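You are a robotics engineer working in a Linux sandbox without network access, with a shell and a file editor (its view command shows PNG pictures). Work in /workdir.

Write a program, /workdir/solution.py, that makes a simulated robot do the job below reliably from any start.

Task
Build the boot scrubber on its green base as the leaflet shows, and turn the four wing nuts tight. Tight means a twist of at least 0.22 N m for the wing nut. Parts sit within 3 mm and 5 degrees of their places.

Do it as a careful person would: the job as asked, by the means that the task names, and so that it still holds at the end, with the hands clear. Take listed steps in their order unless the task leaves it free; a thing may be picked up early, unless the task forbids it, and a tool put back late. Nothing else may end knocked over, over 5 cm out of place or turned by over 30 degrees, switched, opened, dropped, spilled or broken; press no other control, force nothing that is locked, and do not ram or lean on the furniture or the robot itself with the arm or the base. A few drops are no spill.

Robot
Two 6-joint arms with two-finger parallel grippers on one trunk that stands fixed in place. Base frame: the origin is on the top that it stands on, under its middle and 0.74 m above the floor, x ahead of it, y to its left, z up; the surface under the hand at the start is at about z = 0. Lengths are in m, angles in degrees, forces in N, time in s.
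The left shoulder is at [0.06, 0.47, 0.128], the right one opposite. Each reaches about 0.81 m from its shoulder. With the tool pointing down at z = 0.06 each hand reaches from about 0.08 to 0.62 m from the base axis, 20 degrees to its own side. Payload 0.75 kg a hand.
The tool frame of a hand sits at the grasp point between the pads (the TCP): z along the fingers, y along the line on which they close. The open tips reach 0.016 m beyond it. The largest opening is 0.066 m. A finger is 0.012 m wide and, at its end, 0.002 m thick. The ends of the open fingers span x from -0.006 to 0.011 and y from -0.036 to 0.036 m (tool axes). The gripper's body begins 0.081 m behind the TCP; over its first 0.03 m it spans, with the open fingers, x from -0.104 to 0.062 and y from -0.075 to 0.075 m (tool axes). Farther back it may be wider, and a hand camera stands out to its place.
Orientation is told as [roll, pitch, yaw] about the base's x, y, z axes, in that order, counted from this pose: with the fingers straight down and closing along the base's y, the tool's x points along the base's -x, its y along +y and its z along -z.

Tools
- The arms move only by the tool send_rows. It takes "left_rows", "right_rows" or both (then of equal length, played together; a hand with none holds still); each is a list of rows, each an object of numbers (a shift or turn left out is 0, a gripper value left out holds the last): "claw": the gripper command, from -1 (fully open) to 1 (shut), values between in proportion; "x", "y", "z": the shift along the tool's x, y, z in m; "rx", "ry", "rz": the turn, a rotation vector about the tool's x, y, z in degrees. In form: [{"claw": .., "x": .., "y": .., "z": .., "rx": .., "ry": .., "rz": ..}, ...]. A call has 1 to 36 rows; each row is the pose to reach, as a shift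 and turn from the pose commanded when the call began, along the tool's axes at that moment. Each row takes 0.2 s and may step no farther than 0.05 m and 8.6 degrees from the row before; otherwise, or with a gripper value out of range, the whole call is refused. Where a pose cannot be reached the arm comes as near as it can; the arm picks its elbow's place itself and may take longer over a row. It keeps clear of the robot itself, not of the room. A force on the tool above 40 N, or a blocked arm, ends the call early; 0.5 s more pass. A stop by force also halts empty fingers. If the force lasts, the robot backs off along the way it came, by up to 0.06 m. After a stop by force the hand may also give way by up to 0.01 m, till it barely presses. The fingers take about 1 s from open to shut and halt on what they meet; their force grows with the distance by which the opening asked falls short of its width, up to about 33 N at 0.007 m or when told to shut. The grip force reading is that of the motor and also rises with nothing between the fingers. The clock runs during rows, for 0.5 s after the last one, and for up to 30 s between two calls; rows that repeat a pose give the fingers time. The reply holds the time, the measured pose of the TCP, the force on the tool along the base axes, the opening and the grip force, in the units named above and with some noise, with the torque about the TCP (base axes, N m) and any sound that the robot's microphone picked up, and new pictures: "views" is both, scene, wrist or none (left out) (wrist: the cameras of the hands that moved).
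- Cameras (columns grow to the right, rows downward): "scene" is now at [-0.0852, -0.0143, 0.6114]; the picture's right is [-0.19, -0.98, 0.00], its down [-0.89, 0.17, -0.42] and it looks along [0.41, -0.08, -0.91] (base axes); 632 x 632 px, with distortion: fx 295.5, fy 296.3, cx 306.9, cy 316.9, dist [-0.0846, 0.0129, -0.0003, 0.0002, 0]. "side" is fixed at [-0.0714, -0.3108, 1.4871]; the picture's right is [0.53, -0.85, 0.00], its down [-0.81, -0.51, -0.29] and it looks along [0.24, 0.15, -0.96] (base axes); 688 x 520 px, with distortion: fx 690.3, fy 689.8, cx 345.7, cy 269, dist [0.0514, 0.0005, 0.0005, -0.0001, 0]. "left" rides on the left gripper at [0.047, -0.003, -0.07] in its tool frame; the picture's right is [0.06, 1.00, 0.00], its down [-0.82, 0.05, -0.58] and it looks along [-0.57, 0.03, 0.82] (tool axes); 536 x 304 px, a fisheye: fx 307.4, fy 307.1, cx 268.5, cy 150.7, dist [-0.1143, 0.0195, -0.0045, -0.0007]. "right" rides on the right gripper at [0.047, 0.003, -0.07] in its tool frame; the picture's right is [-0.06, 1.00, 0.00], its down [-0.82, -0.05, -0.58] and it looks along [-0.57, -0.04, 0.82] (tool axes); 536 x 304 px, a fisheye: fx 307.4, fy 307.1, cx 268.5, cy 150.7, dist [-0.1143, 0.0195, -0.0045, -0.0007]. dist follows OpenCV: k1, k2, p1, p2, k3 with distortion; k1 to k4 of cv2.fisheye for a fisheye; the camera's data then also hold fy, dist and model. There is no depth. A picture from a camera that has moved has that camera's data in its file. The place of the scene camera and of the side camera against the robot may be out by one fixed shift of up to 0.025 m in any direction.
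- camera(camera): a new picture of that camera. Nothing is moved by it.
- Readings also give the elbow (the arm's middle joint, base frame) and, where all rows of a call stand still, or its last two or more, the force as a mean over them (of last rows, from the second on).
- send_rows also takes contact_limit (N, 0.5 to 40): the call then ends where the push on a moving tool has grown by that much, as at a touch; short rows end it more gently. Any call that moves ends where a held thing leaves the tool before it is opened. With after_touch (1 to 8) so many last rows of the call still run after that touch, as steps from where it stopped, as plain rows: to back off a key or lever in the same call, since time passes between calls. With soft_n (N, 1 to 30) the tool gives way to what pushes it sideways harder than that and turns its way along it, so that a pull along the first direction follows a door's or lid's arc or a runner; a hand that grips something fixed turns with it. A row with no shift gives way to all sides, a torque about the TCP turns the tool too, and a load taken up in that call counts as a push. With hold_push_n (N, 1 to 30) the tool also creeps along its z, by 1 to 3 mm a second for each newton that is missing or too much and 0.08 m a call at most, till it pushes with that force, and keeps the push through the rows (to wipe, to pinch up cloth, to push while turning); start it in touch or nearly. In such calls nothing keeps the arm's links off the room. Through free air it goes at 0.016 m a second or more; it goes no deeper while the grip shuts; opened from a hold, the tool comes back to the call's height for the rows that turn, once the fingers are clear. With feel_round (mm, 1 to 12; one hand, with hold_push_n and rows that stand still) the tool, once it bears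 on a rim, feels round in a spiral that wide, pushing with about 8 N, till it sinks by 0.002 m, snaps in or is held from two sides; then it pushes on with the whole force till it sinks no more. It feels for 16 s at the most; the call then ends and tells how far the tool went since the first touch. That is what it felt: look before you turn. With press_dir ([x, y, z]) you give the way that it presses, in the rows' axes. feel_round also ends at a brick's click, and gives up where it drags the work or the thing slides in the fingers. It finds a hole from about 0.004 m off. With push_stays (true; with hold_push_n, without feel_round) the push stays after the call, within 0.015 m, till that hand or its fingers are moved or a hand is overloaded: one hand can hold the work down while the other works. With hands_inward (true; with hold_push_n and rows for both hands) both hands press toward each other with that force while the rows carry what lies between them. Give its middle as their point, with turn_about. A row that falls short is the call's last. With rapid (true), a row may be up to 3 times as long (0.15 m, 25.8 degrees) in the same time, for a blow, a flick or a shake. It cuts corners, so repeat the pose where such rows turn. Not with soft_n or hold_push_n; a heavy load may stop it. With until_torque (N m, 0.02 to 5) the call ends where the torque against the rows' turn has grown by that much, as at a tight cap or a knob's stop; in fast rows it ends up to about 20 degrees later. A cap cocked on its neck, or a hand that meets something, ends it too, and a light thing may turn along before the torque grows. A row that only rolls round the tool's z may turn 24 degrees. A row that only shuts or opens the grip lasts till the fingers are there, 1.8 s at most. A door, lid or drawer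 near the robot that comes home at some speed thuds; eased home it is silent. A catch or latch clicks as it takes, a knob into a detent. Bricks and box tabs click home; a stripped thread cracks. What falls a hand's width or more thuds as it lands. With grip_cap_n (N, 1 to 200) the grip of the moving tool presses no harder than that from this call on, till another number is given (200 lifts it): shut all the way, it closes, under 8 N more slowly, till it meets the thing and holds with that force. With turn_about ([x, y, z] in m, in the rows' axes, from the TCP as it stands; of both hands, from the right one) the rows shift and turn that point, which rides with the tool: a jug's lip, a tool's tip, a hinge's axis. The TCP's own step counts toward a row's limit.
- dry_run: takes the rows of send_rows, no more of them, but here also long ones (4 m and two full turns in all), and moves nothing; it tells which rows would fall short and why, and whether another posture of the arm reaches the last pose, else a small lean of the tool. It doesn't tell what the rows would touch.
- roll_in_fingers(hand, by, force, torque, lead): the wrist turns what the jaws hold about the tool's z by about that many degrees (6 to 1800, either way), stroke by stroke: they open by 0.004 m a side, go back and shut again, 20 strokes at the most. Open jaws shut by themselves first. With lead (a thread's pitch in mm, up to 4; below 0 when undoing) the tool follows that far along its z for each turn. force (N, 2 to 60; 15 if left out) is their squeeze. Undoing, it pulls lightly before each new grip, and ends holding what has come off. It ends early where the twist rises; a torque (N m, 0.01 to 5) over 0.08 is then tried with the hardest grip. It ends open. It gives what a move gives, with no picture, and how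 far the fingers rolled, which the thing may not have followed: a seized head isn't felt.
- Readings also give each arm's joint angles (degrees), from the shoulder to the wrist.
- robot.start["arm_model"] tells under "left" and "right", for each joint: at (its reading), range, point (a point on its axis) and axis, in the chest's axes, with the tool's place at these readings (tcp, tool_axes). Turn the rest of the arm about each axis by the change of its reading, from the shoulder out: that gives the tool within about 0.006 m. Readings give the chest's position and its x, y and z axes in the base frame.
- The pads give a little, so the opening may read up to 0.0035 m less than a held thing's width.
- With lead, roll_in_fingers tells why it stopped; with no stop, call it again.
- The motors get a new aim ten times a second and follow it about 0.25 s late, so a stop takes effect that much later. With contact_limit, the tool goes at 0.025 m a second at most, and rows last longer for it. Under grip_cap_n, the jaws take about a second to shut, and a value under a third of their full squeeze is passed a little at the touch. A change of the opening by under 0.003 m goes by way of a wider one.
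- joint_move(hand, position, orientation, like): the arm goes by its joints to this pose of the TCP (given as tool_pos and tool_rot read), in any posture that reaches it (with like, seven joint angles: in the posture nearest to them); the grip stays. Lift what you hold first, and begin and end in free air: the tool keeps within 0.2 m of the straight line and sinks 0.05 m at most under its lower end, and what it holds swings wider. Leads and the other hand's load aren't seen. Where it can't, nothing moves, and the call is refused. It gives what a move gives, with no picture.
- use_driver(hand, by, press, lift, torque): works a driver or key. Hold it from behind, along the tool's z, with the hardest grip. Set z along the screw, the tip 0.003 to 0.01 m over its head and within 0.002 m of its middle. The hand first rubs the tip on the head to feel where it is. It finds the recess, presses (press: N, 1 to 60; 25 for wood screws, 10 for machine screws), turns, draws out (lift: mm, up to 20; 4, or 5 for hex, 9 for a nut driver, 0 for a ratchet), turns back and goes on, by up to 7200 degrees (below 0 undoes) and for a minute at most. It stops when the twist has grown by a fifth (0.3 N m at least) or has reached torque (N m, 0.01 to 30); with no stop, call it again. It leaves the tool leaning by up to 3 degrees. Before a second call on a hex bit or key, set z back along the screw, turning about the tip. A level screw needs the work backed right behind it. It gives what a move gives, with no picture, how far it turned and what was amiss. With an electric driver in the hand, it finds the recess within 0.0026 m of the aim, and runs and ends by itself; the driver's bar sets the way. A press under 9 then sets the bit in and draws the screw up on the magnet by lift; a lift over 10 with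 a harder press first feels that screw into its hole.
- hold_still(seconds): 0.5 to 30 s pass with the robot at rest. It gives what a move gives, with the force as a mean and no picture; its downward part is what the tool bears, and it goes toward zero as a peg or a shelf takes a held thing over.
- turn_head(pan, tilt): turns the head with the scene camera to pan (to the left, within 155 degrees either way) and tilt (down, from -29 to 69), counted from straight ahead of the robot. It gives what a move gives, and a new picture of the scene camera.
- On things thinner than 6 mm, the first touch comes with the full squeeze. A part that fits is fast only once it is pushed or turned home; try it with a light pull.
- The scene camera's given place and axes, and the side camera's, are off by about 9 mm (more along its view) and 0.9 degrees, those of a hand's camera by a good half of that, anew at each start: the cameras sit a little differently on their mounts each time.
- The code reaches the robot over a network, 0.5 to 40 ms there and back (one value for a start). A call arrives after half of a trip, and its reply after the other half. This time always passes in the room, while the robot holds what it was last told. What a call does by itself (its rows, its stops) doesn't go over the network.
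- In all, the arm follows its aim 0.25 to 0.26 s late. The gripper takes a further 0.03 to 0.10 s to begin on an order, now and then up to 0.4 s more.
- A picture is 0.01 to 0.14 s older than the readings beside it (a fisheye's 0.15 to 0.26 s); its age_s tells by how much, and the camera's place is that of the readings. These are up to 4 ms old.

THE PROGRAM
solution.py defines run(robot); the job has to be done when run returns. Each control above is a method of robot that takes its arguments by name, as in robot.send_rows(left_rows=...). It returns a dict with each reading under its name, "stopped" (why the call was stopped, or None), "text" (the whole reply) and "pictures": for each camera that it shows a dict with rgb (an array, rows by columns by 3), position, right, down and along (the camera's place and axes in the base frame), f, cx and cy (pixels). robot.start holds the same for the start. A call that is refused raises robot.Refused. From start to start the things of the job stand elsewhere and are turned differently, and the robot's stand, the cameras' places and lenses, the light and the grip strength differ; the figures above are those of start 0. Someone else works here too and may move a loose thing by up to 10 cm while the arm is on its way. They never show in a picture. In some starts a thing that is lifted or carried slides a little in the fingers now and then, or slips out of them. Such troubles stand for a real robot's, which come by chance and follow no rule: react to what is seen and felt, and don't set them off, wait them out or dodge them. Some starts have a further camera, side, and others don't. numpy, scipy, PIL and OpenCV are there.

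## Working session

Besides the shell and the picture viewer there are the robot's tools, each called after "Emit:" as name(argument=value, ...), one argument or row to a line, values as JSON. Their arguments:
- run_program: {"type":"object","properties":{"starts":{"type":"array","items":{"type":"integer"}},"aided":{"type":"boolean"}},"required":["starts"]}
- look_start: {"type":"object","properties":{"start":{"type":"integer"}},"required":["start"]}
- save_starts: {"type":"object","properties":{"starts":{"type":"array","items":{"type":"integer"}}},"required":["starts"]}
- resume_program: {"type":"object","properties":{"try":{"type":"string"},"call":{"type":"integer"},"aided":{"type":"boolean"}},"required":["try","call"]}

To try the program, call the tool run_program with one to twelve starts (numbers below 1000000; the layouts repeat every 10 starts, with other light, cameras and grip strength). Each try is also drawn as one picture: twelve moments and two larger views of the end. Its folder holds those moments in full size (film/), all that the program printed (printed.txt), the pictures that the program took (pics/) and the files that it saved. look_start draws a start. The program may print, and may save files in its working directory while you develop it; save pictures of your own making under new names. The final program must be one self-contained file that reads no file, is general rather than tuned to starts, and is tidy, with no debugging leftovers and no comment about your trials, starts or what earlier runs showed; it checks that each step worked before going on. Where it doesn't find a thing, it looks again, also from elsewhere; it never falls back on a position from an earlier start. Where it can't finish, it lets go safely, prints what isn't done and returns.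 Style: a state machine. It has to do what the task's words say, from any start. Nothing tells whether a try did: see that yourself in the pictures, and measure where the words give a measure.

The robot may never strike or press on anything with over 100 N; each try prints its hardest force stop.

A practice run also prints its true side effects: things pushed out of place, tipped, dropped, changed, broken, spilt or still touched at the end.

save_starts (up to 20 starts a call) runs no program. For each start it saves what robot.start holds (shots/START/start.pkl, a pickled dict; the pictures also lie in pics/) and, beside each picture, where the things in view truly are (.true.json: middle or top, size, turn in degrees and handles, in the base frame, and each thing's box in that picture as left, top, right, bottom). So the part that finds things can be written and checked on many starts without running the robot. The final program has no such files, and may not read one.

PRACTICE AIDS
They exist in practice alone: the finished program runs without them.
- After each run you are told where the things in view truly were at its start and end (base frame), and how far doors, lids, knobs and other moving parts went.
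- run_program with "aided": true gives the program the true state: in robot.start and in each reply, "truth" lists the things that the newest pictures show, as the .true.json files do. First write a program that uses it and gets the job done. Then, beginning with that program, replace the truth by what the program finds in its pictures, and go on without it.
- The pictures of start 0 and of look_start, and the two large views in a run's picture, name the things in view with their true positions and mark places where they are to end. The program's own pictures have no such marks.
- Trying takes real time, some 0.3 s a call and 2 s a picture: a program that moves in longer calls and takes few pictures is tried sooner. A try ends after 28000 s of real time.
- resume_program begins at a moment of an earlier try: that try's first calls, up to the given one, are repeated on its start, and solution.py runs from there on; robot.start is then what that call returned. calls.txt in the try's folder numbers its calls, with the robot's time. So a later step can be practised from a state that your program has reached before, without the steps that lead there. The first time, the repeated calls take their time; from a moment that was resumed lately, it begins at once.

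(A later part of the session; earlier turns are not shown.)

```bash
cd /workdir; grep "LET" runs/036_*/log.txt; for s in 1100 1102 1107 1108; do echo == $s; grep -n -B14 -A4 "setback\|SETBACK\|!!" runs/036_start$s/log.txt | grep -v "fit \|agree" | cut -c1-200 | grep -v purpose | head -90; done
```

```text
runs/036_start1100/log.txt:[141 466 c46] LET 47 tilt 0 F [-1.6, -1.3, 4.7] T -0.00 dz -1.0
runs/036_start1102/log.txt:[109 315 c39] LET 53 tilt 0 F [0.4, 2.3, 4.0] T 0.04 dz -0.8
runs/036_start1102/log.txt:[172 524 c63] LET 47 tilt 0 F [1.1, 1.1, 4.2] T 0.01 dz -0.9
runs/036_start1103/log.txt:[145 431 c45] LET 50 tilt 0 F [0.0, -2.8, 8.0] T -0.01 dz -1.2
runs/036_start1106/log.txt:[101 260 c27] LET 53 tilt 0 F [0.4, 1.1, 2.8] T 0.08 dz -1.0
runs/036_start1106/log.txt:[161 462 c51] LET 47 tilt 0 F [0.8, -2.6, 8.5] T -0.04 dz -0.3
runs/036_start1106/log.txt:[207 602 c70] LET 50 tilt 8 F [-1.0, -1.7, 10.1] T -0.18 dz -0.6
runs/036_start1107/log.txt:[103 286 c30] LET 50 tilt 0 F [-1.0, -1.1, 4.1] T -0.01 dz 0.5
runs/036_start1107/log.txt:[219 655 c77] LET 53 tilt 0 F [0.9, -1.2, 4.0] T -0.00 dz 0.4
runs/036_start1108/log.txt:[119 339 c42] LET 50 tilt 0 F [0.8, -1.2, 6.1] T 0.00 dz 2.0
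== 1100
40-[53 132 c15]   pinpoint True [ 441.9 -164.    -0.1] 98.8
41-[53 132 c15] == grasp right wing nut seat None tilt 16 at [ 442. -164.   -0.] 99 to [140.   0.]
42-[53 132 c15] SEE U
44-[55 136 c15]   still_there True
45-[56 138 c15]      glide r z 57.1 err [-0.4  1.9  1.1  0.1 -0.1  0.1] F [0.1, 1.4, 1.8] o 35.9 
46-[57 139 c15]      glide r z 57.1 err [-0.3  0.5  0.  -0.1  0.  -0. ] F [2.6, 2.8, -0.4] o 35.9 
47-[58 142 c15]      glide r z 23.5 err [ 0.3 -0.3 -0.6  0.2 -0.1 -0.2] F [0.9, 1.7, 1.6] o 35.9 
48-[59 144 c15]      glide r z 18.7 err [ 0.8 -0.2  0.   0.2 -0.  -0.2] F [-0.1, 0.1, 1.2] o 35.9 
49-[60 145 c15]      open r 0.0 -> 15.2
50-[61 148 c15]      glide r z 81.7 err [ 0.2 -0.6  0.9 -0.1  0.2  0. ] F [-0.8, -0.6, -3.0] o 15.2 
51-[61 148 c15] GOT U [-0.  0.  1.] False
52-[66 177 c15] DROP [ 134. -176.   30.]
53-[67 178 c15]      open r 31.2 -> 31.2
55-[67 178 c15] == recover
56-[68 179 c15]      open r 39.2 -> 39.4
57-[69 181 c15]      glide r z 60.4 err [-0.2 -1.5 -2.1 -0.2  0.1  0.1] F [-0.4, -1.0, -3.7] o 39.4 
58-[70 183 c15]      glide r z 78.3 err [ 0.4 -1.7 -1.4 -0.4  0.1 -0.1] F [1.0, -1.5, -3.8] o 39.4 
--
144-[94 297 c30]   pinpoint True [ 141.6 -178.4   -0.4] 126.8
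145-[94 297 c30] == grasp right wing nut seat 1 tilt 0 at [ 142. -178.   -0.] 127 to [248. -36.]
146-[94 297 c30] SEE U
148-[96 306 c30]   still_there True
149-[97 307 c30]      glide r z 58.5 err [-0.   0.5  1.4 -0.   0.1  0.2] F [1.5, 0.5, 1.9] o 30.8 
150-[98 310 c30]      glide r z 23.5 err [-0.1  0.8 -0.6 -0.  -0.1  0. ] F [0.6, 0.4, 1.2] o 30.8 
151-[99 312 c30]      glide r z 18.5 err [ 0.1  0.5  0.9  0.1  0.1 -0.4] F [-1.4, 1.1, 1.1] o 30.8 
152-[100 313 c30]      open r 0.0 -> 16.4
153-[101 316 c30]      glide r z 83.5 err [-0.7 -1.5 -1.2 -0.5  0.2  0.1] F [-0.6, -0.7, -3.7] o 16.4 
154-[101 316 c30] GOT U [-0. -0.  1.] False
155-[103 323 c31] DROP [  79. -249.   29.]
156-[104 324 c31]      open r 32.4 -> 32.4
158-[104 324 c31] == recover
159-[105 324 c31]      open r 40.4 -> 40.2
160-[106 327 c31]      glide r z 58.3 err [-0.1 -0.3 -0.1 -0.   0.   0. ] F [1.2, -1.2, -2.1] o 40.2 
161-[106 327 c31] == choose
--
246-[130 434 c46]   pinpoint True [  81.5 -248.5    8.3] 19.3
247-[130 434 c46] == grasp right wing nut seat None tilt 0 at [  82. -249.    8.] 19 to [140.   0.]
248-[130 434 c46] SEE S
250-[132 443 c46]   still_there True
251-[133 445 c46]      glide r z 58.8 err [-0.4  1.1 -0.4  0.   0.  -0.3] F [-1.7, 2.5, 0.5] o 19.9 
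252-[134 448 c46]      glide r z 26.4 err [-0.2  0.3  0.2 -0.1  0.  -0. ] F [0.2, 0.5, 2.7] o 19.9 
253-[135 450 c46]      glide r z 21.7 err [-0.5 -0.1  0.9 -0.2 -0.   0. ] F [-1.2, 0.6, 1.7] o 19.9 
254-[136 451 c46]      open r 0.0 -> 10.9
255-[137 453 c46]      glide r z 83.8 err [ 0.4 -2.  -2.1 -0.3 -0.2  0.1] F [0.5, 0.4, -3.0] o 10.9 
256-[137 453 c46] GOT S [ 0.37 -0.93  0.  ] True
257-[137 453 c46] == lay_down
258:[137 453 c46] SETBACK lay_down Setback('a pose is out of reach') 
259-[137 453 c46] == recover
260-[137 453 c46] == lay_down
261-[140 464 c46]      glide r z 26.2 err [-0.7  0.6 -0.1  0.   0.2  0.1] F [0.5, 1.6, 0.9] o 10.5 
262-[141 466 c46]      glide r z 18.2 err [-1.1  1.3  2.   0.3  0.1  0.2] F [-1.6, -1.3, 4.7] o 10.5 
--
325-[153 511 c55]   pinpoint True [  78.2 -121.2   -0.2] 151.3
326-[153 511 c55] == grasp right wing nut seat 1 tilt 0 at [  78. -121.   -0.] 151 to [248. -36.]
327-[153 511 c55] SEE U
329-[156 520 c55]   still_there True
330-[157 521 c55]      glide r z 58.8 err [ 0.6  0.5 -0.1  0.1  0.   0.1] F [0.7, 0.8, 2.1] o 30.8 
331-[158 524 c55]      glide r z 23.8 err [ 0.3 -0.6  0.1  0.1  0.   0. ] F [0.8, 1.0, 2.0] o 30.8 
332-[159 526 c55]      glide r z 18.8 err [ 0.1 -0.7  0.8  0.1 -0.   0. ] F [0.8, 0.9, 1.5] o 30.8 
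333-[160 527 c55]      open r 0.0 -> 16.4
334-[161 530 c55]      glide r z 83.6 err [-1.1 -1.5 -1.1 -0.4  0.1 -0. ] F [0.1, 0.1, -2.5] o 16.4 
335-[161 530 c55] GOT U [-0. -0.  1.] False
336-[162 537 c56] DROP [137. -73.  30.]
337-[163 538 c56]      open r 32.4 -> 32.4
339-[163 538 c56] == recover
340-[164 539 c56]      open r 40.4 -> 40.2
341-[165 541 c56]      glide r z 57.0 err [-0.7 -1.  -0.3 -0.1  0.4 -0. ] F [0.6, -1.5, -3.1] o 40.2 
342-[166 543 c56]      glide r z 76.7 err [ 0.1 -0.8 -1.1 -0.1 -0.  -0.3] F [0.7, -0.8, -1.1] o 40.2 
== 1102
52-[55 145 c16]   pinpoint True [ 476.6 -531.1   -0.2] -69.5
53-[55 145 c16] == grasp right wing nut seat 2 tilt 0 at [ 477. -531.   -0.] -70 to [ 377. -160.]
54-[55 145 c16] SEE U
56-[57 152 c16]   still_there True
57-[58 154 c16]      glide r z 58.7 err [ 0.   0.6 -0.4  0.2  0.1  0. ] F [1.0, -0.7, 1.5] o 31.7 
58-[59 157 c16]      glide r z 23.7 err [ 1.7 -0.6  1.7 -0.1 -0.2  0.2] F [2.0, -0.1, 1.2] o 31.7 
59-[60 159 c16]      glide r z 18.7 err [-0.1 -0.2  0.7 -0.1 -0.2  0.2] F [1.1, -2.0, 1.6] o 31.7 
60-[61 160 c16]      open r 0.0 -> 16.3
61-[62 162 c16]      glide r z 83.3 err [-2.9  0.7 -2.2  0.1  0.2  0. ] F [-0.1, -0.6, -3.1] o 16.3 
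62-[62 162 c16] GOT U [ 0. -0.  1.] False
63-[65 172 c16] DROP [ 420. -402.   34.]
64-[66 173 c16]      open r 32.3 -> 32.5
66-[66 173 c16] == recover
67-[67 174 c16]      open r 40.5 -> 40.5
68-[68 176 c16]      glide r z 60.3 err [-1.2 -0.5 -2.7 -0.1  0.4 -0.1] F [-0.2, 1.0, -3.4] o 40.5 
69-[69 178 c16]      glide r z 77.6 err [-1.8  0.7 -2.8  0.1  0.4  0.4] F [0.6, 0.4, -2.6] o 40.5 
--
153-[84 227 c29]   pinpoint True [ 410.4 -405.4    8.5] -104.3
154-[84 227 c29] == grasp right wing nut seat None tilt 0 at [ 410. -405.    8.] -104 to [120.   0.]
155-[84 227 c29] SEE S
157-[86 235 c29]   still_there False
158:[86 235 c29] SETBACK grasp Setback('the wing nut has been moved') 
159-[86 235 c29] == recover
160-[87 236 c29]      open r 27.6 -> 27.6
161-[87 236 c29] == choose
162-[87 236 c29] == review
--
288-[116 334 c45]   pinpoint True [121.2   1.5  -0.1] 19.4
289-[116 334 c45] == grasp right wing nut seat 2 tilt 0 at [121.   1.  -0.] 19 to [ 377. -160.]
290-[116 334 c45] SEE U
292-[118 342 c45]   still_there True
293-[119 344 c45]      glide r z 58.8 err [ 0.2  0.2  1.4 -0.1  0.2 -0. ] F [0.0, 0.8, 1.6] o 31.5 
294-[120 347 c45]      glide r z 23.8 err [ 1.   0.2 -1.4 -0.5 -0.  -0. ] F [0.7, 2.1, 2.3] o 31.5 
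295-[121 348 c45]      glide r z 18.8 err [ 0.8 -0.6 -0.8 -0.1 -0.1 -0. ] F [0.9, 3.3, 0.3] o 31.5 
296-[122 349 c45]      glide r z 18.8 err [ 0.4  0.7 -0.5  0.3 -0.1 -0.1] F [0.1, 3.5, -1.8] o 31.5 
297-[123 350 c45]      open r 0.0 -> 16.3
298-[124 353 c45]      glide r z 83.4 err [-1.9 -0.3  0.3  0.1 -0.  -0.2] F [0.1, 1.2, -2.9] o 16.3 
299-[124 353 c45] GOT U [ 0. -0.  1.] False
300-[128 373 c45] DROP [ 115. -101.   31.]
301-[129 374 c45]      open r 32.3 -> 32.5
303-[129 374 c45] == recover
304-[130 375 c45]      open r 40.5 -> 40.5
305-[131 377 c45]      glide r z 57.3 err [-0.4 -0.5  0.4  0.2  0.3  0.2] F [-1.1, 0.2, -3.2] o 40.5 
306-[131 377 c45] == choose
--
468-[178 539 c68] SEE U
470-[180 549 c69]   still_there True
471-[181 550 c69]      glide r z 58.9 err [ 1.4  1.3  0.9  0.2 -0.2  0.2] F [0.7, 0.7, 1.7] o 31.0 
472-[182 552 c69]      glide r z 58.9 err [-0.2  0.6  0.6  0.   0.1 -0.1] F [0.7, 1.9, 0.1] o 31.0 
473-[183 555 c69]      glide r z 23.9 err [ 0.2 -0.8  0.1 -0.1 -0.2  0.1] F [1.0, 0.8, 2.0] o 31.0 
474-[184 556 c69]      glide r z 18.9 err [ 0.3 -0.8 -0.6 -0.1 -0.2  0.1] F [0.2, 0.8, 1.7] o 31.0 
475-[185 557 c69]      glide r z 18.9 err [-0.8 -1.  -1.3 -0.3  0.2 -0. ] F [0.1, -4.3, 0.0] o 31.0 
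476-[186 559 c69]      glide r z 18.9 err [ 0.1 -0.2 -0.1 -0.1 -0.1 -0. ] F [-0.3, 0.4, -2.7] o 31.0 
477-[187 560 c69]      open r 0.0 -> 16.3
478-[188 562 c69]      glide r z 84.5 err [ 0.1 -1.3 -0.3 -0.2  0.   0. ] F [-0.1, -0.8, -3.0] o 16.3 
479-[188 562 c69] GOT U [ 0. -0.  1.] False
480-[190 568 c69] DROP [ 123. -121.   32.]
481-[191 569 c69]      open r 32.3 -> 32.5
483-[191 569 c69] == recover
484-[192 570 c69]      open r 40.5 -> 40.5
485-[193 573 c69]      glide r z 60.1 err [ 0.4 -0.3 -0.3 -0.3  0.  -0. ] F [-0.8, -1.3, -3.1] o 40.5 
486-[194 575 c69]      glide r z 79.8 err [ 0.3  0.3 -1.2 -0.  -0.  -0.1] F [-2.1, -0.4, -3.6] o 40.5 
== 1107
66-[58 156 c17]   pinpoint True [ 390.8 -177.2   -0.2] 145.4
67-[58 156 c17] == grasp right wing nut seat 0 tilt 0 at [ 391. -177.   -0.] 145 to [251. -12.]
68-[58 156 c17] SEE U
70-[60 162 c17]   still_there True
71-[61 163 c17]      glide r z 58.8 err [ 0.2  1.7  1.3  0.1 -0.3 -0.3] F [0.9, -0.2, 1.4] o 31.0 
72-[62 165 c17]      glide r z 58.8 err [-1.1 -0.2 -1.3 -0.1  0.4 -0.1] F [0.6, 0.8, 0.5] o 31.0 
73-[63 167 c17]      glide r z 23.8 err [ 1.3 -0.5  0.9 -0.1 -0.3  0. ] F [-0.3, 0.8, 1.8] o 31.0 
74-[64 169 c17]      glide r z 18.8 err [ 0.2  0.3  0.4  0.2 -0.1 -0.2] F [0.5, 0.1, 0.9] o 31.0 
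75-[65 170 c17]      open r 0.0 -> 16.3
76-[66 173 c17]      glide r z 83.0 err [-0.9 -0.2 -0.6  0.1  0.1  0.2] F [0.0, 0.6, -2.8] o 16.3 
77-[66 173 c17] GOT U [-0.  0.  1.] False
78-[68 179 c17] DROP [ 362. -250.   29.]
79-[69 180 c17]      open r 32.3 -> 32.3
81-[69 180 c17] == recover
82-[70 181 c17]      open r 40.3 -> 40.3
83-[71 183 c17]      glide r z 57.5 err [ 0.2 -0.4 -0.1 -0.1 -0.3 -0.1] F [0.7, 0.9, -3.0] o 40.3 
84-[72 185 c17]      glide r z 77.4 err [-0.3 -0.1 -0.9 -0.   0.1 -0. ] F [0.1, -0.6, -2.2] o 40.3 
--
177-[95 263 c30]      glide r z 24.6 err [-0.9  0.2  0.1  0.   0.   0.1] F [1.4, 1.9, 0.6] o 20.5 
178-[96 264 c30]      glide r z 24.6 err [-0.3 -1.  -1.  -0.   0.5 -0.1] F [-3.3, -1.2, 1.7] o 20.5 
179-[97 265 c30]      open r 0.0 -> 10.5
180-[98 267 c30]      glide r z 85.2 err [-0.8  0.1 -1.   0.1  0.   0.1] F [0.3, -0.3, -3.1] o 10.5 
181-[98 267 c30] GOT S [-0.37 -0.93  0.02] True
182-[98 267 c30] == lay_down
183-[102 284 c30]      glide r z 25.2 err [-1.4  0.4  0.6  0.  -0.3  0.3] F [0.6, 0.1, 1.6] o 10.5 
184-[103 286 c30]      glide r z 17.2 err [-0.6  1.3  3.5  0.2 -0.1  0.2] F [-1.0, -1.1, 4.1] o 10.5 
185-[103 286 c30] LET 50 tilt 0 F [-1.0, -1.1, 4.1] T -0.01 dz 0.5
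186-[104 288 c30]      open r 19.0 -> 18.2
187-[105 290 c30]      glide r z 24.8 err [-0.3  1.4 -0.5  0.2 -0.1  0.1] F [1.6, 3.4, -2.8] o 18.5 
188-[106 293 c30]      glide r z 59.5 err [ 0.   0.9  0.2 -0.1 -0.2  0.1] F [1.2, 3.7, -2.6] o 18.5 
189-[106 293 c30] == choose
190-[106 293 c30] == inspect right wing nut seat 0 tilt 0 at [120.   0.   0.] 23 to [251. -12.]
191:[107 297 c31] !! send_rows stopped in row 16 (right hand): the arm was blocked (arm near the robot's body); the comma {} []
192-[107 297 c31]   go_and_see r False
193-[108 299 c31]      glide r z 77.7 err [-0.3 -1.2  3.1  0.1  0.1 -0.2] F [-0.8, 0.4, -3.8] o 66.0 
194:[110 302 c31] !! send_rows  {} ['right hand out of reach, approached as far as the arm can']
195-[110 302 c31]   go_and_see r True
--
244-[111 302 c36]   pinpoint True [122.4  -0.9  -0.4] 17.4
245-[111 302 c36] == grasp right wing nut seat 0 tilt 0 at [122.  -1.  -0.] 17 to [251. -12.]
246-[111 302 c36] SEE U
247:[113 309 c36] !! send_rows  {} ['right hand out of reach, approached as far as the arm can']
249-[114 309 c36]   still_there True
250-[116 316 c36]      glide r z 58.6 err [-2.5  0.4 -0.7 -0.2 -0.2  1. ] F [2.0, 6.8, -2.1] o 32.0 
251-[117 318 c36]      glide r z 58.6 err [-1.7  0.2 -0.5 -0.1 -0.2  0.5] F [0.3, 4.7, -0.7] o 32.0 
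252-[118 319 c36]      glide r z 58.6 err [ 0.1 -1.1 -0.3 -0.4  0.1  0. ] F [-0.5, 1.4, -1.2] o 32.0 
253-[119 322 c36]      glide r z 23.6 err [ 0.4  0.5 -1.4 -0.1  0.  -0.1] F [0.8, -0.2, 0.2] o 32.0 
254-[120 324 c36]      glide r z 18.6 err [ 0.2  0.2 -0.5 -0.1  0.1 -0.2] F [0.5, 1.9, 0.8] o 32.0 
255-[121 324 c36]      open r 0.0 -> 16.3
256-[122 327 c36]      glide r z 82.9 err [-0.4 -0.  -0.  -0.   0.   0.4] F [-0.1, 0.4, -2.9] o 16.3 
257-[122 327 c36] GOT U [-0.  0.  1.] False
258-[125 347 c37] DROP [  95. -125.   31.]
259-[126 348 c37]      open r 32.3 -> 32.3
261-[126 348 c37] == recover
262-[127 349 c37]      open r 40.3 -> 40.3
263-[128 351 c37]      glide r z 56.9 err [-0.1 -1.2 -1.6 -0.2  0.4 -0. ] F [0.7, -0.3, -3.3] o 40.3 
264-[129 353 c37]      glide r z 75.3 err [-0.  -0.9 -1.5 -0.   0.2  0.2] F [0.0, 0.6, -3.8] o 40.3 
--
350-[153 447 c52]   pinpoint True [493.7 174.3  -0.1] 80.8
351-[153 447 c52] == grasp left wing nut seat 1 tilt 0 at [494. 174.  -0.] 81 to [251. 212.]
352-[153 447 c52] SEE U
354-[155 454 c52]   still_there True
355-[156 456 c52]      glide l z 58.9 err [-0.1 -0.8  0.4  0.1 -0.1  0.2] F [1.0, -0.7, 2.1] o 31.0 
356-[157 459 c52]      glide l z 23.9 err [ 0.2 -0.2  0.4  0.  -0.  -0.1] F [0.9, -1.2, 1.8] o 31.0 
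357-[158 460 c52]      glide l z 18.9 err [ 0.5 -0.3 -0.  -0.2 -0.1  0. ] F [1.4, -0.5, 0.9] o 31.0 
358-[159 461 c52]      open l 0.0 -> 0.0
359:[159 461 c52] SETBACK grasp Setback('the fingers did not close on the wing nut') 
360-[159 461 c52] == recover
361-[160 462 c52]      open l 8.0 -> 8.0
362-[161 465 c52]      glide l z 37.0 err [-0.4  0.6  0.2  0.2  0.2 -0.1] F [0.2, -0.1, -2.9] o 8.0 
363-[162 467 c52]      glide l z 57.3 err [-0.   0.2  1.3 -0.  -0.1  0. ] F [-1.3, -0.2, -3.0] o 8.0 
--
422-[172 502 c61]   pinpoint True [  99.5 -115.3   -0.3] 152.2
423-[172 502 c61] == grasp right wing nut seat 0 tilt 0 at [ 100. -115.   -0.] 152 to [251. -12.]
424-[172 502 c61] SEE U
426-[175 511 c62]   still_there True
427-[176 512 c62]      glide r z 58.6 err [-0.2  0.1  0.7  0.  -0.   0.4] F [-0.7, 0.9, 2.6] o 31.0 
428-[177 515 c62]      glide r z 23.6 err [-0.3  0.8  0.6  0.1 -0.   0.1] F [-0.8, -0.2, 1.8] o 31.0 
429-[178 517 c62]      glide r z 18.6 err [-0.3 -1.4 -0.6 -0.3 -0.1 -0.4] F [-0.6, -0.7, 1.0] o 31.0 
430-[179 518 c62]      glide r z 18.6 err [ 0.2  0.1 -0.9  0.1  0.1 -0.2] F [0.1, -2.3, 0.6] o 31.0 
431-[180 519 c62]      open r 0.0 -> 16.3
432-[181 522 c62]      glide r z 82.8 err [ 1.9 -0.6 -0.4  0.1 -0.2 -0.2] F [-0.1, -0.2, -2.7] o 16.3 
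433-[181 522 c62] GOT U [-0. -0.  1.] False
434-[182 529 c62] DROP [  82. -200.   30.]
435-[183 530 c62]      open r 32.3 -> 32.3
437-[183 530 c62] == recover
438-[184 531 c62]      open l 16.0 -> 16.0
439-[185 532 c62]      open r 40.3 -> 40.3
440-[186 534 c62]      glide r z 59.4 err [-0.4 -1.1 -0.2 -0.2  0.  -0.2] F [-0.7, 0.1, -3.5] o 40.3 
--
== 1108
57-[53 126 c15]   pinpoint True [ 462.5 -247.5   -0.1] 125.2
58-[53 126 c15] == grasp right wing nut seat 1 tilt 0 at [ 463. -247.   -0.] 125 to [249. -41.]
59-[53 126 c15] SEE U
61-[55 134 c15]   still_there True
62-[56 136 c15]      glide r z 58.8 err [ 0.8  0.2  1.3  0.1 -0.3 -0.3] F [0.7, 0.7, 2.2] o 31.0 
63-[57 139 c15]      glide r z 23.8 err [ 1.   0.1  1.   0.2 -0.2 -0. ] F [0.0, 0.7, 2.2] o 31.0 
64-[58 140 c15]      glide r z 18.8 err [ 0.3 -0.1  0.3  0.2 -0.1 -0. ] F [1.3, 1.2, 1.8] o 31.0 
65-[59 141 c15]      open r 0.0 -> 16.3
66-[60 144 c15]      glide r z 83.7 err [-0.9  0.  -0.8 -0.3  0.1 -0.1] F [-0.3, -0.5, -3.2] o 16.3 
67-[60 144 c15] GOT U [-0.  0.  1.] False
68-[62 153 c16] DROP [ 401. -377.   32.]
69-[63 154 c16]      open r 32.3 -> 32.4
71-[63 154 c16] == recover
72-[64 155 c16]      open r 40.4 -> 40.3
73-[65 157 c16]      glide r z 58.2 err [-0.7 -0.2 -0.2  0.2  0.1  0.2] F [0.1, 0.8, -2.7] o 40.3 
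74-[66 159 c16]      glide r z 78.0 err [-0.1  0.3 -0.7  0.3 -0.1  0.1] F [0.6, 0.3, -2.4] o 40.3 
--
158-[79 204 c28]   pinpoint True [ 397.  -379.5   -0. ] 74.1
159-[79 204 c28] == grasp right wing nut seat 1 tilt 0 at [ 397. -380.   -0.] 74 to [249. -41.]
160-[79 204 c28] SEE U
162-[81 212 c28]   still_there True
163-[82 214 c28]      glide r z 58.9 err [ 0.   1.   0.3 -0.1 -0.1  0.4] F [-0.2, 0.3, 0.8] o 31.0 
164-[83 217 c28]      glide r z 23.9 err [ 1.8 -0.3  1.4  0.3 -0.4 -0.3] F [1.5, 0.7, 1.5] o 31.0 
165-[84 218 c28]      glide r z 18.9 err [ 0.6  0.3  0.3 -0.2 -0.3  0.2] F [1.2, -0.3, 1.4] o 31.0 
166-[85 219 c28]      open r 0.0 -> 16.3
167-[86 222 c28]      glide r z 83.3 err [-0.2  0.3  0.  -0.   0.2 -0.1] F [0.0, -0.9, -2.9] o 16.3 
168-[86 222 c28] GOT U [-0.  0.  1.] False
169-[87 227 c28] DROP [ 439. -402.   29.]
170-[88 228 c28]      open r 32.1 -> 31.9
172-[88 228 c28] == recover
173-[89 229 c28]      open r 39.9 -> 39.6
174-[90 231 c28]      glide r z 58.4 err [ 0.7 -0.7  0.6 -0.1 -0.2 -0.1] F [-1.6, -0.4, -2.9] o 40.1 
175-[91 233 c28]      glide r z 79.0 err [ 0.3 -1.   0.   0.1 -0.1  0.2] F [-0.6, 0.3, -3.4] o 40.1 
--
328-[125 347 c47]   pinpoint True [123.1   0.3  -0.2] -159.8
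329-[125 347 c47] == grasp right wing nut seat 1 tilt 0 at [123.   0.  -0.] -160 to [249. -41.]
330-[125 347 c47] SEE U
332-[130 382 c48]   still_there True
333-[131 383 c48]      glide r z 58.7 err [-1.  -0.6  0.4 -0.1  0.2  0.2] F [-0.6, 0.9, 1.6] o 31.9 
334-[132 386 c48]      glide r z 23.7 err [-0.1 -0.5  0.1 -0.2  0.   0.1] F [0.5, -0.7, 1.2] o 31.9 
335-[133 388 c48]      glide r z 18.7 err [-0.2 -0.1  0.9 -0.1  0.   0. ] F [0.4, 0.9, 1.8] o 31.9 
336-[134 389 c48]      open r 0.0 -> 16.3
337-[135 392 c48]      glide r z 83.9 err [ 0.6 -0.7 -0.2  0.1 -0.2 -0.3] F [1.2, 0.4, -2.1] o 16.3 
338-[135 392 c48] GOT U [-0.  0.  1.] False
339-[138 403 c48] DROP [144. -99.  32.]
340-[139 404 c48]      open r 32.3 -> 32.4
342-[139 404 c48] == recover
343-[140 405 c48]      open r 40.4 -> 40.3
344-[141 407 c48]      glide r z 59.8 err [ 0.  -0.7 -1.5 -0.3 -0.1  0.1] F [-0.4, 0.4, -3.0] o 40.3 
345-[141 407 c48] == choose
--
430-[162 494 c63]   pinpoint True [114.5 -90.    0. ] 43.2
431-[162 494 c63] == grasp right wing nut seat 1 tilt 0 at [115. -90.   0.] 43 to [249. -41.]
432-[162 494 c63] SEE U
434-[164 502 c63]   still_there True
435-[165 503 c63]      glide r z 59.0 err [0.8 1.  0.5 0.1 0.2 0.1] F [-0.9, 0.9, 2.8] o 31.0 
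436-[166 506 c63]      glide r z 24.0 err [-0.2  0.2  0.1 -0.2 -0.1 -0.3] F [-0.7, 0.2, 2.1] o 31.0 
437-[167 508 c63]      glide r z 19.0 err [-0.2  0.9  1.7 -0.  -0.2 -0.2] F [0.2, 0.1, 1.7] o 31.0 
438-[168 509 c63]      glide r z 19.0 err [ 0.1  0.9 -0.6 -0.  -0.2 -0.1] F [-0.2, 1.1, 2.2] o 31.0 
439-[169 510 c63]      glide r z 19.0 err [-0.3 -0.4 -0.2 -0.1  0.  -0. ] F [0.9, 4.2, -2.0] o 31.0 
440-[170 511 c63]      open r 0.0 -> 16.3
441-[171 514 c63]      glide r z 84.3 err [ 0.3 -0.4 -0.3  0.2  0.   0. ] F [0.0, 0.1, -3.0] o 16.3 
442-[171 514 c63] GOT U [ 0. -0.  1.] False
443:[174 526 c63] !! send_rows stopped in row 15 (right hand): the held thing left the tool; the commanded pose is now th {'heard': 'thud'} []
444:[174 526 c63] SETBACK grasp Setback('the right arm was stopped on its way') 
445-[174 526 c63] == recover
446-[175 527 c63]      open r 8.0 -> 7.9
447-[175 527 c63] == choose
448-[175 527 c63] == review
--
532-[198 625 c78]   pinpoint True [ 438.3 -599.3   -0.2] 171.5
533-[198 625 c78] == grasp right wing nut seat 1 tilt 0 at [ 438. -599.   -0.] 171 to [249. -41.]
534-[198 625 c78] SEE U
536-[201 634 c78]   still_there True
537-[202 636 c78]      glide r z 58.7 err [ 0.8  0.6  0.6  0.  -0.3  0. ] F [0.4, -0.3, 2.4] o 31.7 
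538-[203 639 c78]      glide r z 23.7 err [-0.8  0.7 -0.2 -0.1  0.   0. ] F [2.0, -0.4, 1.7] o 31.7 
539-[204 640 c78]      glide r z 18.7 err [ 0.1 -0.1 -0.2 -0.   0.  -0. ] F [-0.1, 0.6, 1.4] o 31.7 
540-[205 641 c78]      open r 0.0 -> 16.3
541-[206 644 c78]      glide r z 83.5 err [-0.7 -0.8 -0.1  0.1  0.  -0.1] F [-1.1, 0.1, -2.4] o 16.3 
542-[206 644 c78] GOT U [0. 0. 1.] False
543-[208 656 c79] DROP [ 442. -402.   32.]
544-[209 657 c79]      open r 31.6 -> 31.4
546-[209 657 c79] == recover
547-[210 658 c79]      open r 39.4 -> 39.6
548-[211 660 c79]      glide r z 58.6 err [ 0.   0.1 -1.4  0.1 -0.2  0.1] F [0.1, -0.4, -2.5] o 39.6 
549-[212 662 c79]      glide r z 77.2 err [-0.4  0.3  0.4 -0.  -0.2 -0.1] F [-0.7, 0.0, -2.3] o 39.6 
```

```bash
cd /workdir; cat src/j_cell.py
```

```text
# ---------------------------------------------------------------- both arms and the head at the bench

SIDE_PANS, SURVEY_TILT = (-38, 38), 55
SLIP = 10 * DEG
PATCHES = np.array(list(itertools.product((0.16, 0.36, 0.56), np.arange(-0.6, 0.61, 0.2), [0.0])))
REGION = [lathe(0, 0, [(115, 0), (115, 20)], WOOD, 8)]


def pointing(position, heading, tilt=0.0):
    """A tool pose whose camera looks toward the heading, with the fingers leaning that way by the tilt."""
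    return pose(position, turn(Z * heading) @ turn(-Y * tilt) @ DOWN)


def backed_off(tool, distance=0.055):
    return tool @ pose(-Z * distance)


def rocked(tool, angle):
    """The pose turned about the line between the fingertips, as a held part may turn."""
    return tool @ pose(PAD, turn(Y * angle)) @ pose(-PAD)


def whitener(covariance, shift, tilt):
    """Weights for a measured pose, with the least doubt that its covariance does not show."""
    return np.linalg.inv(np.linalg.cholesky(covariance + np.diag(np.repeat([shift, tilt], 3) ** 2)))


class Cell:
    def __init__(self, robot):
        self.robot, self.bench = robot, Bench()
        self.arms = [Arm(robot, side) for side in SHOULDERS]
        self.held, self.patches = {}, []

    def other(self, arm):
        return self.arms[arm is self.arms[0]]

    def moving_bodies(self, arm, joints, opening=None):
        bodies = arm.bodies(joints, opening)[3:]
        if arm in self.held:
            part, in_hand = self.held[arm]
            tool = tool_pose(arm.side, joints)
            bodies += [Body(part.solids, rocked(tool, slip) @ in_hand) for slip in (-SLIP, SLIP)]
        return bodies

    def obstacles(self, arm, without=None):
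        """What the arm has to keep clear of. The table lies no higher than the part that is to be taken."""
        level = 0 if without is None else min(without.corners()[:, 2].min(), 0)
        without = self.held[arm][0] if arm in self.held else without
        return self.bench.bodies(without) + ROOM + [Body(TABLE_TOP, pose(Z * level))] + arm.bodies()[:1]

    def lift_off(self, arm):
        """Lifts the held part off the table, and away from an arm's foot if it lies close to one."""
        part, in_hand = self.held[arm]
        lifted = arm.leaned(raised(backed_off(arm.tool, 0.05), 0.015))
        away = np.concatenate([part.corners() - shoulder for shoulder in SHOULDERS.values()]) * (1, 1, 0)
        away = away[norm(away).argmin()]
        slanting = pose(unit(away) * 0.035) @ lifted
        if norm(away) < 0.135 and arm.reaches(slanting):
            crowd = Crowd(self.bench.bodies(part))
            if all(crowd.clearance([Body(part.solids, tool @ in_hand), *finger_bodies(tool, arm.opening)]) > 2 * MM
                   for tool in between(arm.tool, slanting, (0.2, 0.4, 0.6, 0.8))):
                lifted = slanting
        return arm.glide(lifted, 0.06)

    def route(self, arm, goal, opening=None):
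        """Waypoints to the goal's joints that keep clear of everything, or None."""
        fixed, other = Crowd(self.obstacles(arm)), Crowd(self.other(arm).bodies())

        def room(joints):
            bodies = self.moving_bodies(arm, joints, opening)
            return min(fixed.clearance(bodies, 0.012), other.clearance(bodies, 0.03) - 0.018)

        def clear(start, end):
            fractions = np.linspace(0, 1, int(abs(end - start)[:3].max() / (3 * DEG)
                                              + abs(end - start)[3:].max() / (20 * DEG)) + 3)[1:]
            return all(room(start + (end - start) * fraction) >= least for fraction in fractions)

        def lifted(joints, height, reach):
            tool = tool_pose(arm.side, joints)
            outward = (tool[:3, 3] - SHOULDERS[arm.side]) * (1, 1, 0)
            spot = SHOULDERS[arm.side] * (1, 1, 0) + unit(outward) * min(norm(outward), reach)
            joints = joints_for(arm.side, pose(spot + Z * max(height, tool[2, 3]), tool[:3, :3]))
            return np.clip(joints - arm.offsets, LOWEST, HIGHEST) + arm.offsets

        def ways_up(end):
            """Clear ways up from an end; if need be, the whole arm is first raised and turned aside."""
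            for first in [[]] + [[end + np.array([waist, -12, 0, 0, 0, 0]) * DEG] for waist in (0, 8, -8)]:
                for height, reach in ((0.22, 0.5), (0.27, 0.4), (0.27, 0.28)):
                    way = first + [lifted([end, *first][-1], height, reach)]
                    if not np.isnan(way).any() and all(map(clear, [end] + way, way)):
                        yield way

        for wanted in (0.011, 0.005) if not np.isnan(goal).any() else ():
            least = min(wanted, room(arm.joints) - MM, max(room(goal) - MM, 2 * MM))
            if room(goal) < least:
                break
            if clear(arm.joints, goal):
                return [goal]
            for up, down in itertools.product(*(itertools.islice(ways_up(end), 3) for end in (arm.joints, goal))):
                if clear(up[-1], down[-1]):
                    return up + down[::-1] + [goal]
        return None

    def travel(self, arm, tool, opening=None):
        goal = joints_for(arm.side, tool)
        if not arm.reaches(tool, 0):
            raise Setback("a pose is out of reach")
        route = self.route(arm, goal, opening)
        if route is None and not self.is_parked(self.other(arm)):
            self.park(self.other(arm))
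            route = self.route(arm, goal, opening)
        if route is None:
            raise Setback("no clear way for the %s arm" % arm.side)
        if arm.swing(route, opening=opening):
            raise Setback("the %s arm was stopped on its way" % arm.side)

    def rest_pose(self, arm, variant=0):
        outward = np.sign(SHOULDERS[arm.side][1])
        heading, reach = ((95, 0.25), (15, 0.22))[variant]
        spot = SHOULDERS[arm.side] * (1, 1, 0) + turn(Z * outward * heading * DEG) @ X * reach
        return pointing(spot + Z * (0.2, 0.27)[variant], outward * heading * DEG)

    def is_parked(self, arm, variant=0):
        return norm(arm.tool[:3, 3] - self.rest_pose(arm, variant)[:3, 3]) < 0.04

    def park(self, arm, variant=0):
        if not self.is_parked(arm, variant):
            route = self.route(arm, joints_for(arm.side, self.rest_pose(arm, variant)))
            if route is None or arm.swing(route):
                raise Setback("the %s arm cannot get out of the way" % arm.side)

    def head_view(self, pan, tilt=SURVEY_TILT):
        view = View(self.robot.turn_head(pan=pan, tilt=tilt)["pictures"]["scene"])
        view.screens = [body for arm in self.arms for body in arm.bodies()]
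        return view

    def lose(self, arm):
        """Notes that the held part is left where it is: it may have fallen there, and lie in any way."""
        part, in_hand = self.held.pop(arm)
        part.frame, part.astray, arm.load = flattened(arm.tool @ in_hand), True, 0.0
        self.bench.upset.add(part.kind)

    def withdraw(self, arm):
        """Loosens the fingers unless they carry a part, and raises the hand out of whatever it is near."""
        if arm in self.held and (arm.opening < EMPTY or not arm.shut):
            self.lose(arm)
        if arm not in self.held and arm.opening < WIDE_OPEN - 0.012:
            arm.set_opening(arm.opening + 0.008)
        for _ in range(9):
            if Crowd(self.obstacles(arm)).clearance(self.moving_bodies(arm, arm.joints)) > 0.015:
                break
            ways = (raised(arm.tool, 0.02), backed_off(arm.tool, 0.02), arm.leaned(raised(arm.tool, 0.02)))
            way = next(filter(arm.reaches, ways), None)
            if way is None:
                break
            before = arm.tool
            arm.glide(way, 0.03, free=False, contact_limit=22)
            if arm in self.held and norm(gap(arm.tool, before)[:3]) < 0.01:
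                self.lose(arm)
                arm.set_opening(arm.opening + 0.008)

    def follow_base(self, variant, least=0.0):
        """Parks the arms and finds the base anew with the head. Returns the picture."""
        for arm in self.arms:
            self.park(arm, variant)
        view = self.head_view(0)
        if not any(self.bench.track_base(view, reach, least) for reach in (0.06, 0.15)):
            raise Setback("the base is lost")
        return view

    def survey(self, variant=0):
        """Looks over the whole table with the head."""
        views = [self.follow_base(variant, 4 * MM)] + [self.head_view(pan) for pan in SIDE_PANS]
        for view in views:
            self.bench.place_head(view)
        if not self.bench.leaflet:
            self.bench.find_leaflet(views)
        self.bench.take_stock(views)

    def arms_near(self, point):
        return sorted(self.arms, key=lambda arm: norm(SHOULDERS[arm.side] - point))

    def views_around(self, spot):
        """Up to four pictures of a place, from different sides."""
        region, views, tried = Body(REGION, pose(spot * (1, 1, 0))), [], []
        for arm in np.repeat(self.arms_near(spot), 2):
            self.park(self.other(arm))
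            if self.go_and_see(arm, region, [region], (0.3, 0.36, 0.44), (48, 62, 76), tried=tried, apart=0.6):
                views.append(arm.look())
                views[-1].screens += self.other(arm).bodies() + arm.bodies()[:1]
                tried.append(arm.tool)
        return views

    def comb_table(self, kinds):
        """Goes on looking over the table, patch by patch, with the hands' cameras till a part of the kinds shows."""
        self.patches = self.patches or sorted(PATCHES, key=lambda patch: -norm(patch - self.bench.base.frame[:3, 3]))
        while self.patches and not any(map(self.bench.loose, kinds)):
            patch = self.patches.pop()
            arm = self.arms_near(patch)[0]
            crowd = Crowd(self.obstacles(arm))
            tools = [tool for tool in self.viewpoints(arm, patch, (0.3, 0.36), (75, 60, 45), range(-90, 91, 30), 25 * DEG)
                     if crowd.clearance(self.moving_bodies(arm, joints_for(arm.side, tool), WIDE_OPEN), 0.04) >= 0.04]
            if tools:
                try:
                    self.travel(arm, tools[len(tools) // 6], WIDE_OPEN)
                except Setback:
                    continue
                view = arm.look()
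                view.screens += self.other(arm).bodies() + arm.bodies()[:1]
                self.bench.take_stock([view], whole_table=False)

    def viewpoints(self, arm, target, distances, elevations, headings, sight=27 * DEG):
        """Reachable tool poses whose camera sees the target; headings count from the arm's own."""
        outward = target - SHOULDERS[arm.side]
        for distance, elevation, heading in itertools.product(distances, elevations, headings):
            tool = pointing((0, 0, 0), np.arctan2(outward[1], outward[0]) + heading * DEG,
                            (90 - elevation) * DEG - sight)
            tool[:3, 3] = target - carry(tool, arm.mount[:3, 3] + distance * (turn(-Y * sight) @ Z))
            if arm.reaches(tool, 7 * DEG):
                yield tool

    def go_and_see(self, arm, body, scene, distances, elevations, keep_off=(), then=None, also=np.zeros((0, 3)),
                   tried=(), apart=0.35):
        """Takes the hand's camera to where it sees as much of the body's outline as it can."""
        corners = np.r_[body.corners(), also]
        target = (corners.min(0) + corners.max(0)) / 2
        tools = [tool for sight in (18, 31)
                 for tool in self.viewpoints(arm, target, distances, elevations, range(-120, 121, 24), sight * DEG)]
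        promises = []
        for tool in tools + [arm.tool]:
            view = arm.imagine(tool)
            pixels = view.project(corners)
            fresh = all(norm(unit(view.eye - target) - unit(carry(old, arm.mount[:3, 3]) - target)) > apart
                        for old in tried)
            if fresh and view.shows(pixels, 14).all():
                delay = arm.effort(tool) + (0 if then is None else arm.effort(tool, joints_for(arm.side, then)))
                promises.append((np.sqrt(norm(np.ptp(pixels, axis=0))) * np.exp(-delay / 30), tool))
        fixed, moving = Crowd(self.obstacles(arm)), Crowd(keep_off)
        merits = []
        for promise, tool in sorted(promises, key=lambda pair: -pair[0]):
            bodies = self.moving_bodies(arm, joints_for(arm.side, tool), WIDE_OPEN)
            if min(moving.clearance(bodies, 0.035) - 0.015, fixed.clearance(bodies, 0.02)) > 0.019:
                edges = Edges(arm.imagine(tool), body, scene, 8)
                merits.append((promise * (edges.weight.sum() / edges.whole) ** 2, tool))
                if len(merits) >= 16:
                    break
        for _, tool in sorted(merits, key=lambda pair: -pair[0])[:3]:
            if arm.effort(tool) < 0.01 and arm.opening > WIDE_OPEN - 3 * MM:
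                return True
            route = self.route(arm, joints_for(arm.side, tool), WIDE_OPEN)
            if route is not None:
                return not arm.swing(route, opening=WIDE_OPEN)
        return False

    def sight_fingers(self, arm):
        """Finds where the hand's camera sits by looking at its own fingertips. True if they were seen."""
        sightings = []
        for opening in (0.008, 0.036, WIDE_OPEN):
            arm.send([arm.aim] * 3, opening)
            view = arm.look()
            view.frame, view.screens = arm.given_mount, []
            tips = finger_bodies(pose(), arm.opening, FINGER_TIPS)
            sightings += [(view, tip, tips) for tip in tips]
        nudge = best_nudge(sightings, view.frame, (0.012, 0.012, 0.018, 0, 0, 0), (0.7 * MM, 0.7 * MM, 2 * MM, 1, 1, 1))
        belief = Belief([view for view, _, _ in sightings[::2]], np.array([4, 4, 8]) * MM, 0.45 * DEG)
        belief.apply(gap(inverse(nudge @ view.frame) @ view.frame, pose()))
        if share(fit(sightings, [belief], (7, 5, 4, 3, 2, 2))) < 0.35:
            return False
        arm.mount = view.frame
        arm.finger_sighting = view.frame, whitener(belief.covariance, 0.15 * MM, 0.05 * DEG)
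        return True

    def sight_base(self, arm):
        """Measures the hand's camera against the base, for the adjustment. True if the fit is beyond doubt."""
        base, view = self.bench.base, arm.look()
        starts = [view.frame]
        yaws = yaw_of(base.frame) + np.arange(-16, 17, 1) * DEG
        score, frame = Ground([view], base.frame[:3, 3], 0.35).best(BASE_PATTERN, FEET, yaws=yaws)
        if score > 0.3:
            starts.insert(len(arm.base_sightings) >= 2, base.frame @ inverse(frame) @ view.frame)
        steps = [np.zeros(6), *np.r_[np.eye(6), -np.eye(6)] * np.repeat([0.02, 4 * DEG], 3)]
        best = (0.0, None)
        for step, start in itertools.product(steps, starts):
            view.frame = nudged(base.frame, step) @ inverse(base.frame) @ start
            view.screens = finger_bodies(view.frame @ inverse(arm.mount), arm.opening)
            belief = Belief([view] + view.screens, 0.03, 5 * DEG)
            support = share(fit([(view, base, self.bench.bodies())], [belief], (14, 10, 6, 4, 3, 2)))
            if support > best[0]:
                weights = whitener(belief.covariance, 0.3 * MM, 0.05 * DEG)
                best = support, (arm.reading, inverse(base.frame) @ view.frame, weights)
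            if support > 0.8:
                break
        if best[0] > 0.7:
            arm.base_sightings.append(best[1])
        return best[0] > 0.7

    def adjust(self):
        """Finds the joints' offsets, the cameras' mounts and the base's place that suit all sightings."""
        base = self.bench.base
        guess = np.r_[base.frame[:2, 3], FEET, yaw_of(base.frame)]

        def misfit(values):
            terms = [(values[:4] - guess) / (0.03, 0.03, 0.7 * MM, 3 * DEG)]
            for arm, (offsets, shift) in zip(self.arms, values[4:].reshape(2, 2, 6)):
                mount, weights = arm.finger_sighting
                terms += [offsets / (np.repeat([1.5, 4.5], 3) * DEG), weights @ shift]
                for reading, seen, weights in arm.base_sightings:
                    camera = tool_pose(arm.side, reading + offsets) @ mount @ nudged(pose(), shift)
                    terms.append(weights @ gap(inverse(flat_pose(*values[:4]) @ seen) @ camera, pose()))
            return np.concatenate(terms)

        start = np.r_[guess, np.concatenate([np.r_[arm.calibration, np.zeros(6)] for arm in self.arms])]
        best = least_squares(misfit, start, x_scale=MM, max_nfev=6)
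        best = least_squares(misfit, best.x, x_scale=MM, max_nfev=6, loss="soft_l1", f_scale=2)
        moved = flat_pose(*best.x[:4]) @ inverse(base.frame)
        for body in self.bench.bodies():
            body.frame = moved @ body.frame
        for arm, (offsets, shift) in zip(self.arms, best.x[4:].reshape(2, 2, 6)):
            arm.calibration, arm.mount = offsets, arm.finger_sighting[0] @ nudged(pose(), shift)
        return np.sqrt(np.mean(best.fun ** 2))

    def calibrate(self, arm, wanted=5):
        """Looks at the base from postures that differ as much as they can."""
        target, arm.base_sightings = self.bench.base.frame[:3, 3] + Z * 0.04, []
        crowd = Crowd(self.obstacles(arm))
        tools = [tool for tool in self.viewpoints(arm, target, (0.29, 0.35), (48, 62, 76), range(-120, 121, 20))
                 if crowd.clearance(self.moving_bodies(arm, joints_for(arm.side, tool)), 0.05) >= 0.05]
        postures = np.array([joints_for(arm.side, tool) for tool in tools]) * (2, 2, 2, 1, 1, 0.6)
        novelty = -norm(postures - postures.mean(0))
        for attempt in range(min(len(tools), 2 * wanted)):
            choice = novelty.argmax()
            distance = norm(postures - postures[choice])
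            novelty = np.minimum(novelty, distance) if attempt else distance
            try:
                self.travel(arm, tools[choice])
            except Setback:
                continue
            if self.sight_base(arm):
                self.adjust()
            if len(arm.base_sightings) >= wanted:
                break
        self.park(arm)
        return len(arm.base_sightings) >= 3
```

```bash
cd /workdir; tail -32 runs/036_start1107/log.txt | grep -v "fit \|agree" | cut -c1-220; grep -n "def free_spots" -A22 src/i_bench.py; grep -n "^ROOM\|^TABLE_TOP\|^POLE\|def on_table" -A4 src/*.py
```

```text
[221 657 c77]      glide r z 24.1 err [13.6 13.5 -2.2 -0.   0.1 -0.2] F [0.2, 3.6, -2.5] o 18.5 
[223 659 c77] !! send_rows  {} ['right hand out of reach, approached as far as the arm can']
[223 659 c77]      glide r z 54.6 err [ 31.7  29.9 -33.2  -0.1   0.1  -0.3] F [0.5, 2.4, -2.8] o 18.5 
[223 659 c77] == choose
[223 659 c77] == inspect left wing nut seat 1 tilt 0 at [140.   0.   0.] -45 to [251. 212.]
[225 663 c77] !! send_rows  {} ['right hand out of reach, approached as far as the arm can']
[225 663 c77] SETBACK inspect Setback('the right arm cannot get out of the way') 
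[225 663 c77] == recover
[226 664 c77]      open r 26.5 -> 26.5
[227 664 c77] !! send_rows  {} ['right hand out of reach, approached as far as the arm can']
[227 664 c77]      glide r z 55.8 err [  0.   -0.6 -19.5  -0.    0.2  -0.2] F [0.3, 0.0, -2.5] o 26.5 
[228 665 c77] !! send_rows  {} ['right hand out of reach, approached as far as the arm can']
[228 665 c77]      glide r z 56.3 err [ -0.1   0.1 -18.7  -0.1  -0.    0.1] F [0.3, 0.2, -2.4] o 26.5 
[229 666 c77] !! send_rows  {} ['right hand out of reach, approached as far as the arm can']
[229 666 c77]      glide r z 57.6 err [  0.    0.1 -19.8   0.1   0.1  -0. ] F [-0.8, -0.2, -3.7] o 26.5 
[230 666 c77] !! send_rows  {} ['right hand out of reach, approached as far as the arm can']
[230 666 c77]      glide r z 57.8 err [ -0.1   0.2 -19.8   0.1  -0.1  -0. ] F [-0.1, -0.1, -3.8] o 26.5 
[231 667 c77] !! send_rows  {} ['right hand out of reach, approached as far as the arm can']
[231 667 c77]      glide r z 58.0 err [ -0.3   0.2 -19.8  -0.    0.    0. ] F [0.4, 0.6, -3.6] o 26.5 
[232 668 c77] !! send_rows  {} ['right hand out of reach, approached as far as the arm can']
[232 668 c77]      glide r z 58.2 err [  0.    0.6 -19.4   0.1  -0.1   0.3] F [0.6, -0.7, -1.8] o 26.5 
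[233 669 c77] !! send_rows  {} ['right hand out of reach, approached as far as the arm can']
[233 669 c77]      glide r z 58.8 err [  0.    0.1 -19.8   0.1  -0.1  -0. ] F [-0.3, -0.7, -2.0] o 26.5 
[234 669 c77] !! send_rows  {} ['right hand out of reach, approached as far as the arm can']
[234 669 c77]      glide r z 59.0 err [ -0.1   0.1 -19.8   0.    0.    0. ] F [-0.7, -0.1, -2.3] o 26.5 
[235 670 c77] !! send_rows  {} ['right hand out of reach, approached as far as the arm can']
[235 670 c77]      glide r z 59.2 err [  0.    0.1 -19.9   0.1   0.1  -0. ] F [-0.4, -0.3, -2.1] o 26.5 
[235 670 c77] == choose
[235 670 c77] == review
[240 693 c79]   track_base True [319.38  99.81   2.84] 0.07
[240 693 c79] real 695
238:    def free_spots(self):
239-        """Places on the table that are clear of all known things and of where lost ones were, with their room."""
240-        spots = np.array(list(itertools.product(np.arange(0.08, 0.5, 0.02), np.arange(-0.4, 0.41, 0.025), [0.0])))
241-        room = np.full(len(spots), np.inf)
242-        for solid, back, wire in Crowd(self.bodies() + ROOM).pieces:
243-            room = np.minimum(room, solid.distance(carry(back, spots + Z * max(wire[:, 2].min(), 0))))
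244-        for points in filter(len, (self.unexplained[::3], self.doubtful)):
245-            room = np.minimum(room, norm(spots[:, None] - points).min(1))
246-        free = (room > 0.035) & (norm(spots) > 0.115)
247-        return spots[free], room[free]
248-
249-
src/d_vision.py:97:def on_table(points):
src/d_vision.py-98-    return (points[..., 0] > 0.03) & (points[..., 0] < 0.72) & (abs(points[..., 1]) < 0.74)
src/d_vision.py-99-
src/d_vision.py-100-
src/d_vision.py-101-def commonest(tints):
--
src/e_parts.py:41:POLE = [plate([(-27, 0), (27, 0), (-90, 450), (-170, 450)], (-27, 27), CLUTTER, False),
src/e_parts.py-42-        lathe(0, 0, [(50, 0), (50, 30)], CLUTTER, 8, False)]
src/e_parts.py-43-
src/e_parts.py-44-
src/e_parts.py-45-def finger(side, sections, material):
--
src/i_bench.py:4:TABLE_TOP = [box((-100, 900), (-900, 900), (-23, -3), TABLE, False)]
src/i_bench.py-5-HEAD_POLE = Body(POLE, pose())
src/i_bench.py:6:ROOM = [Body([box((WALL / MM, 800), (-900, 900), (0, 700), CLUTTER, False)], pose()), HEAD_POLE]
src/i_bench.py-7-
src/i_bench.py-8-
src/i_bench.py-9-class Bench:
src/i_bench.py-10-    def __init__(self):
```

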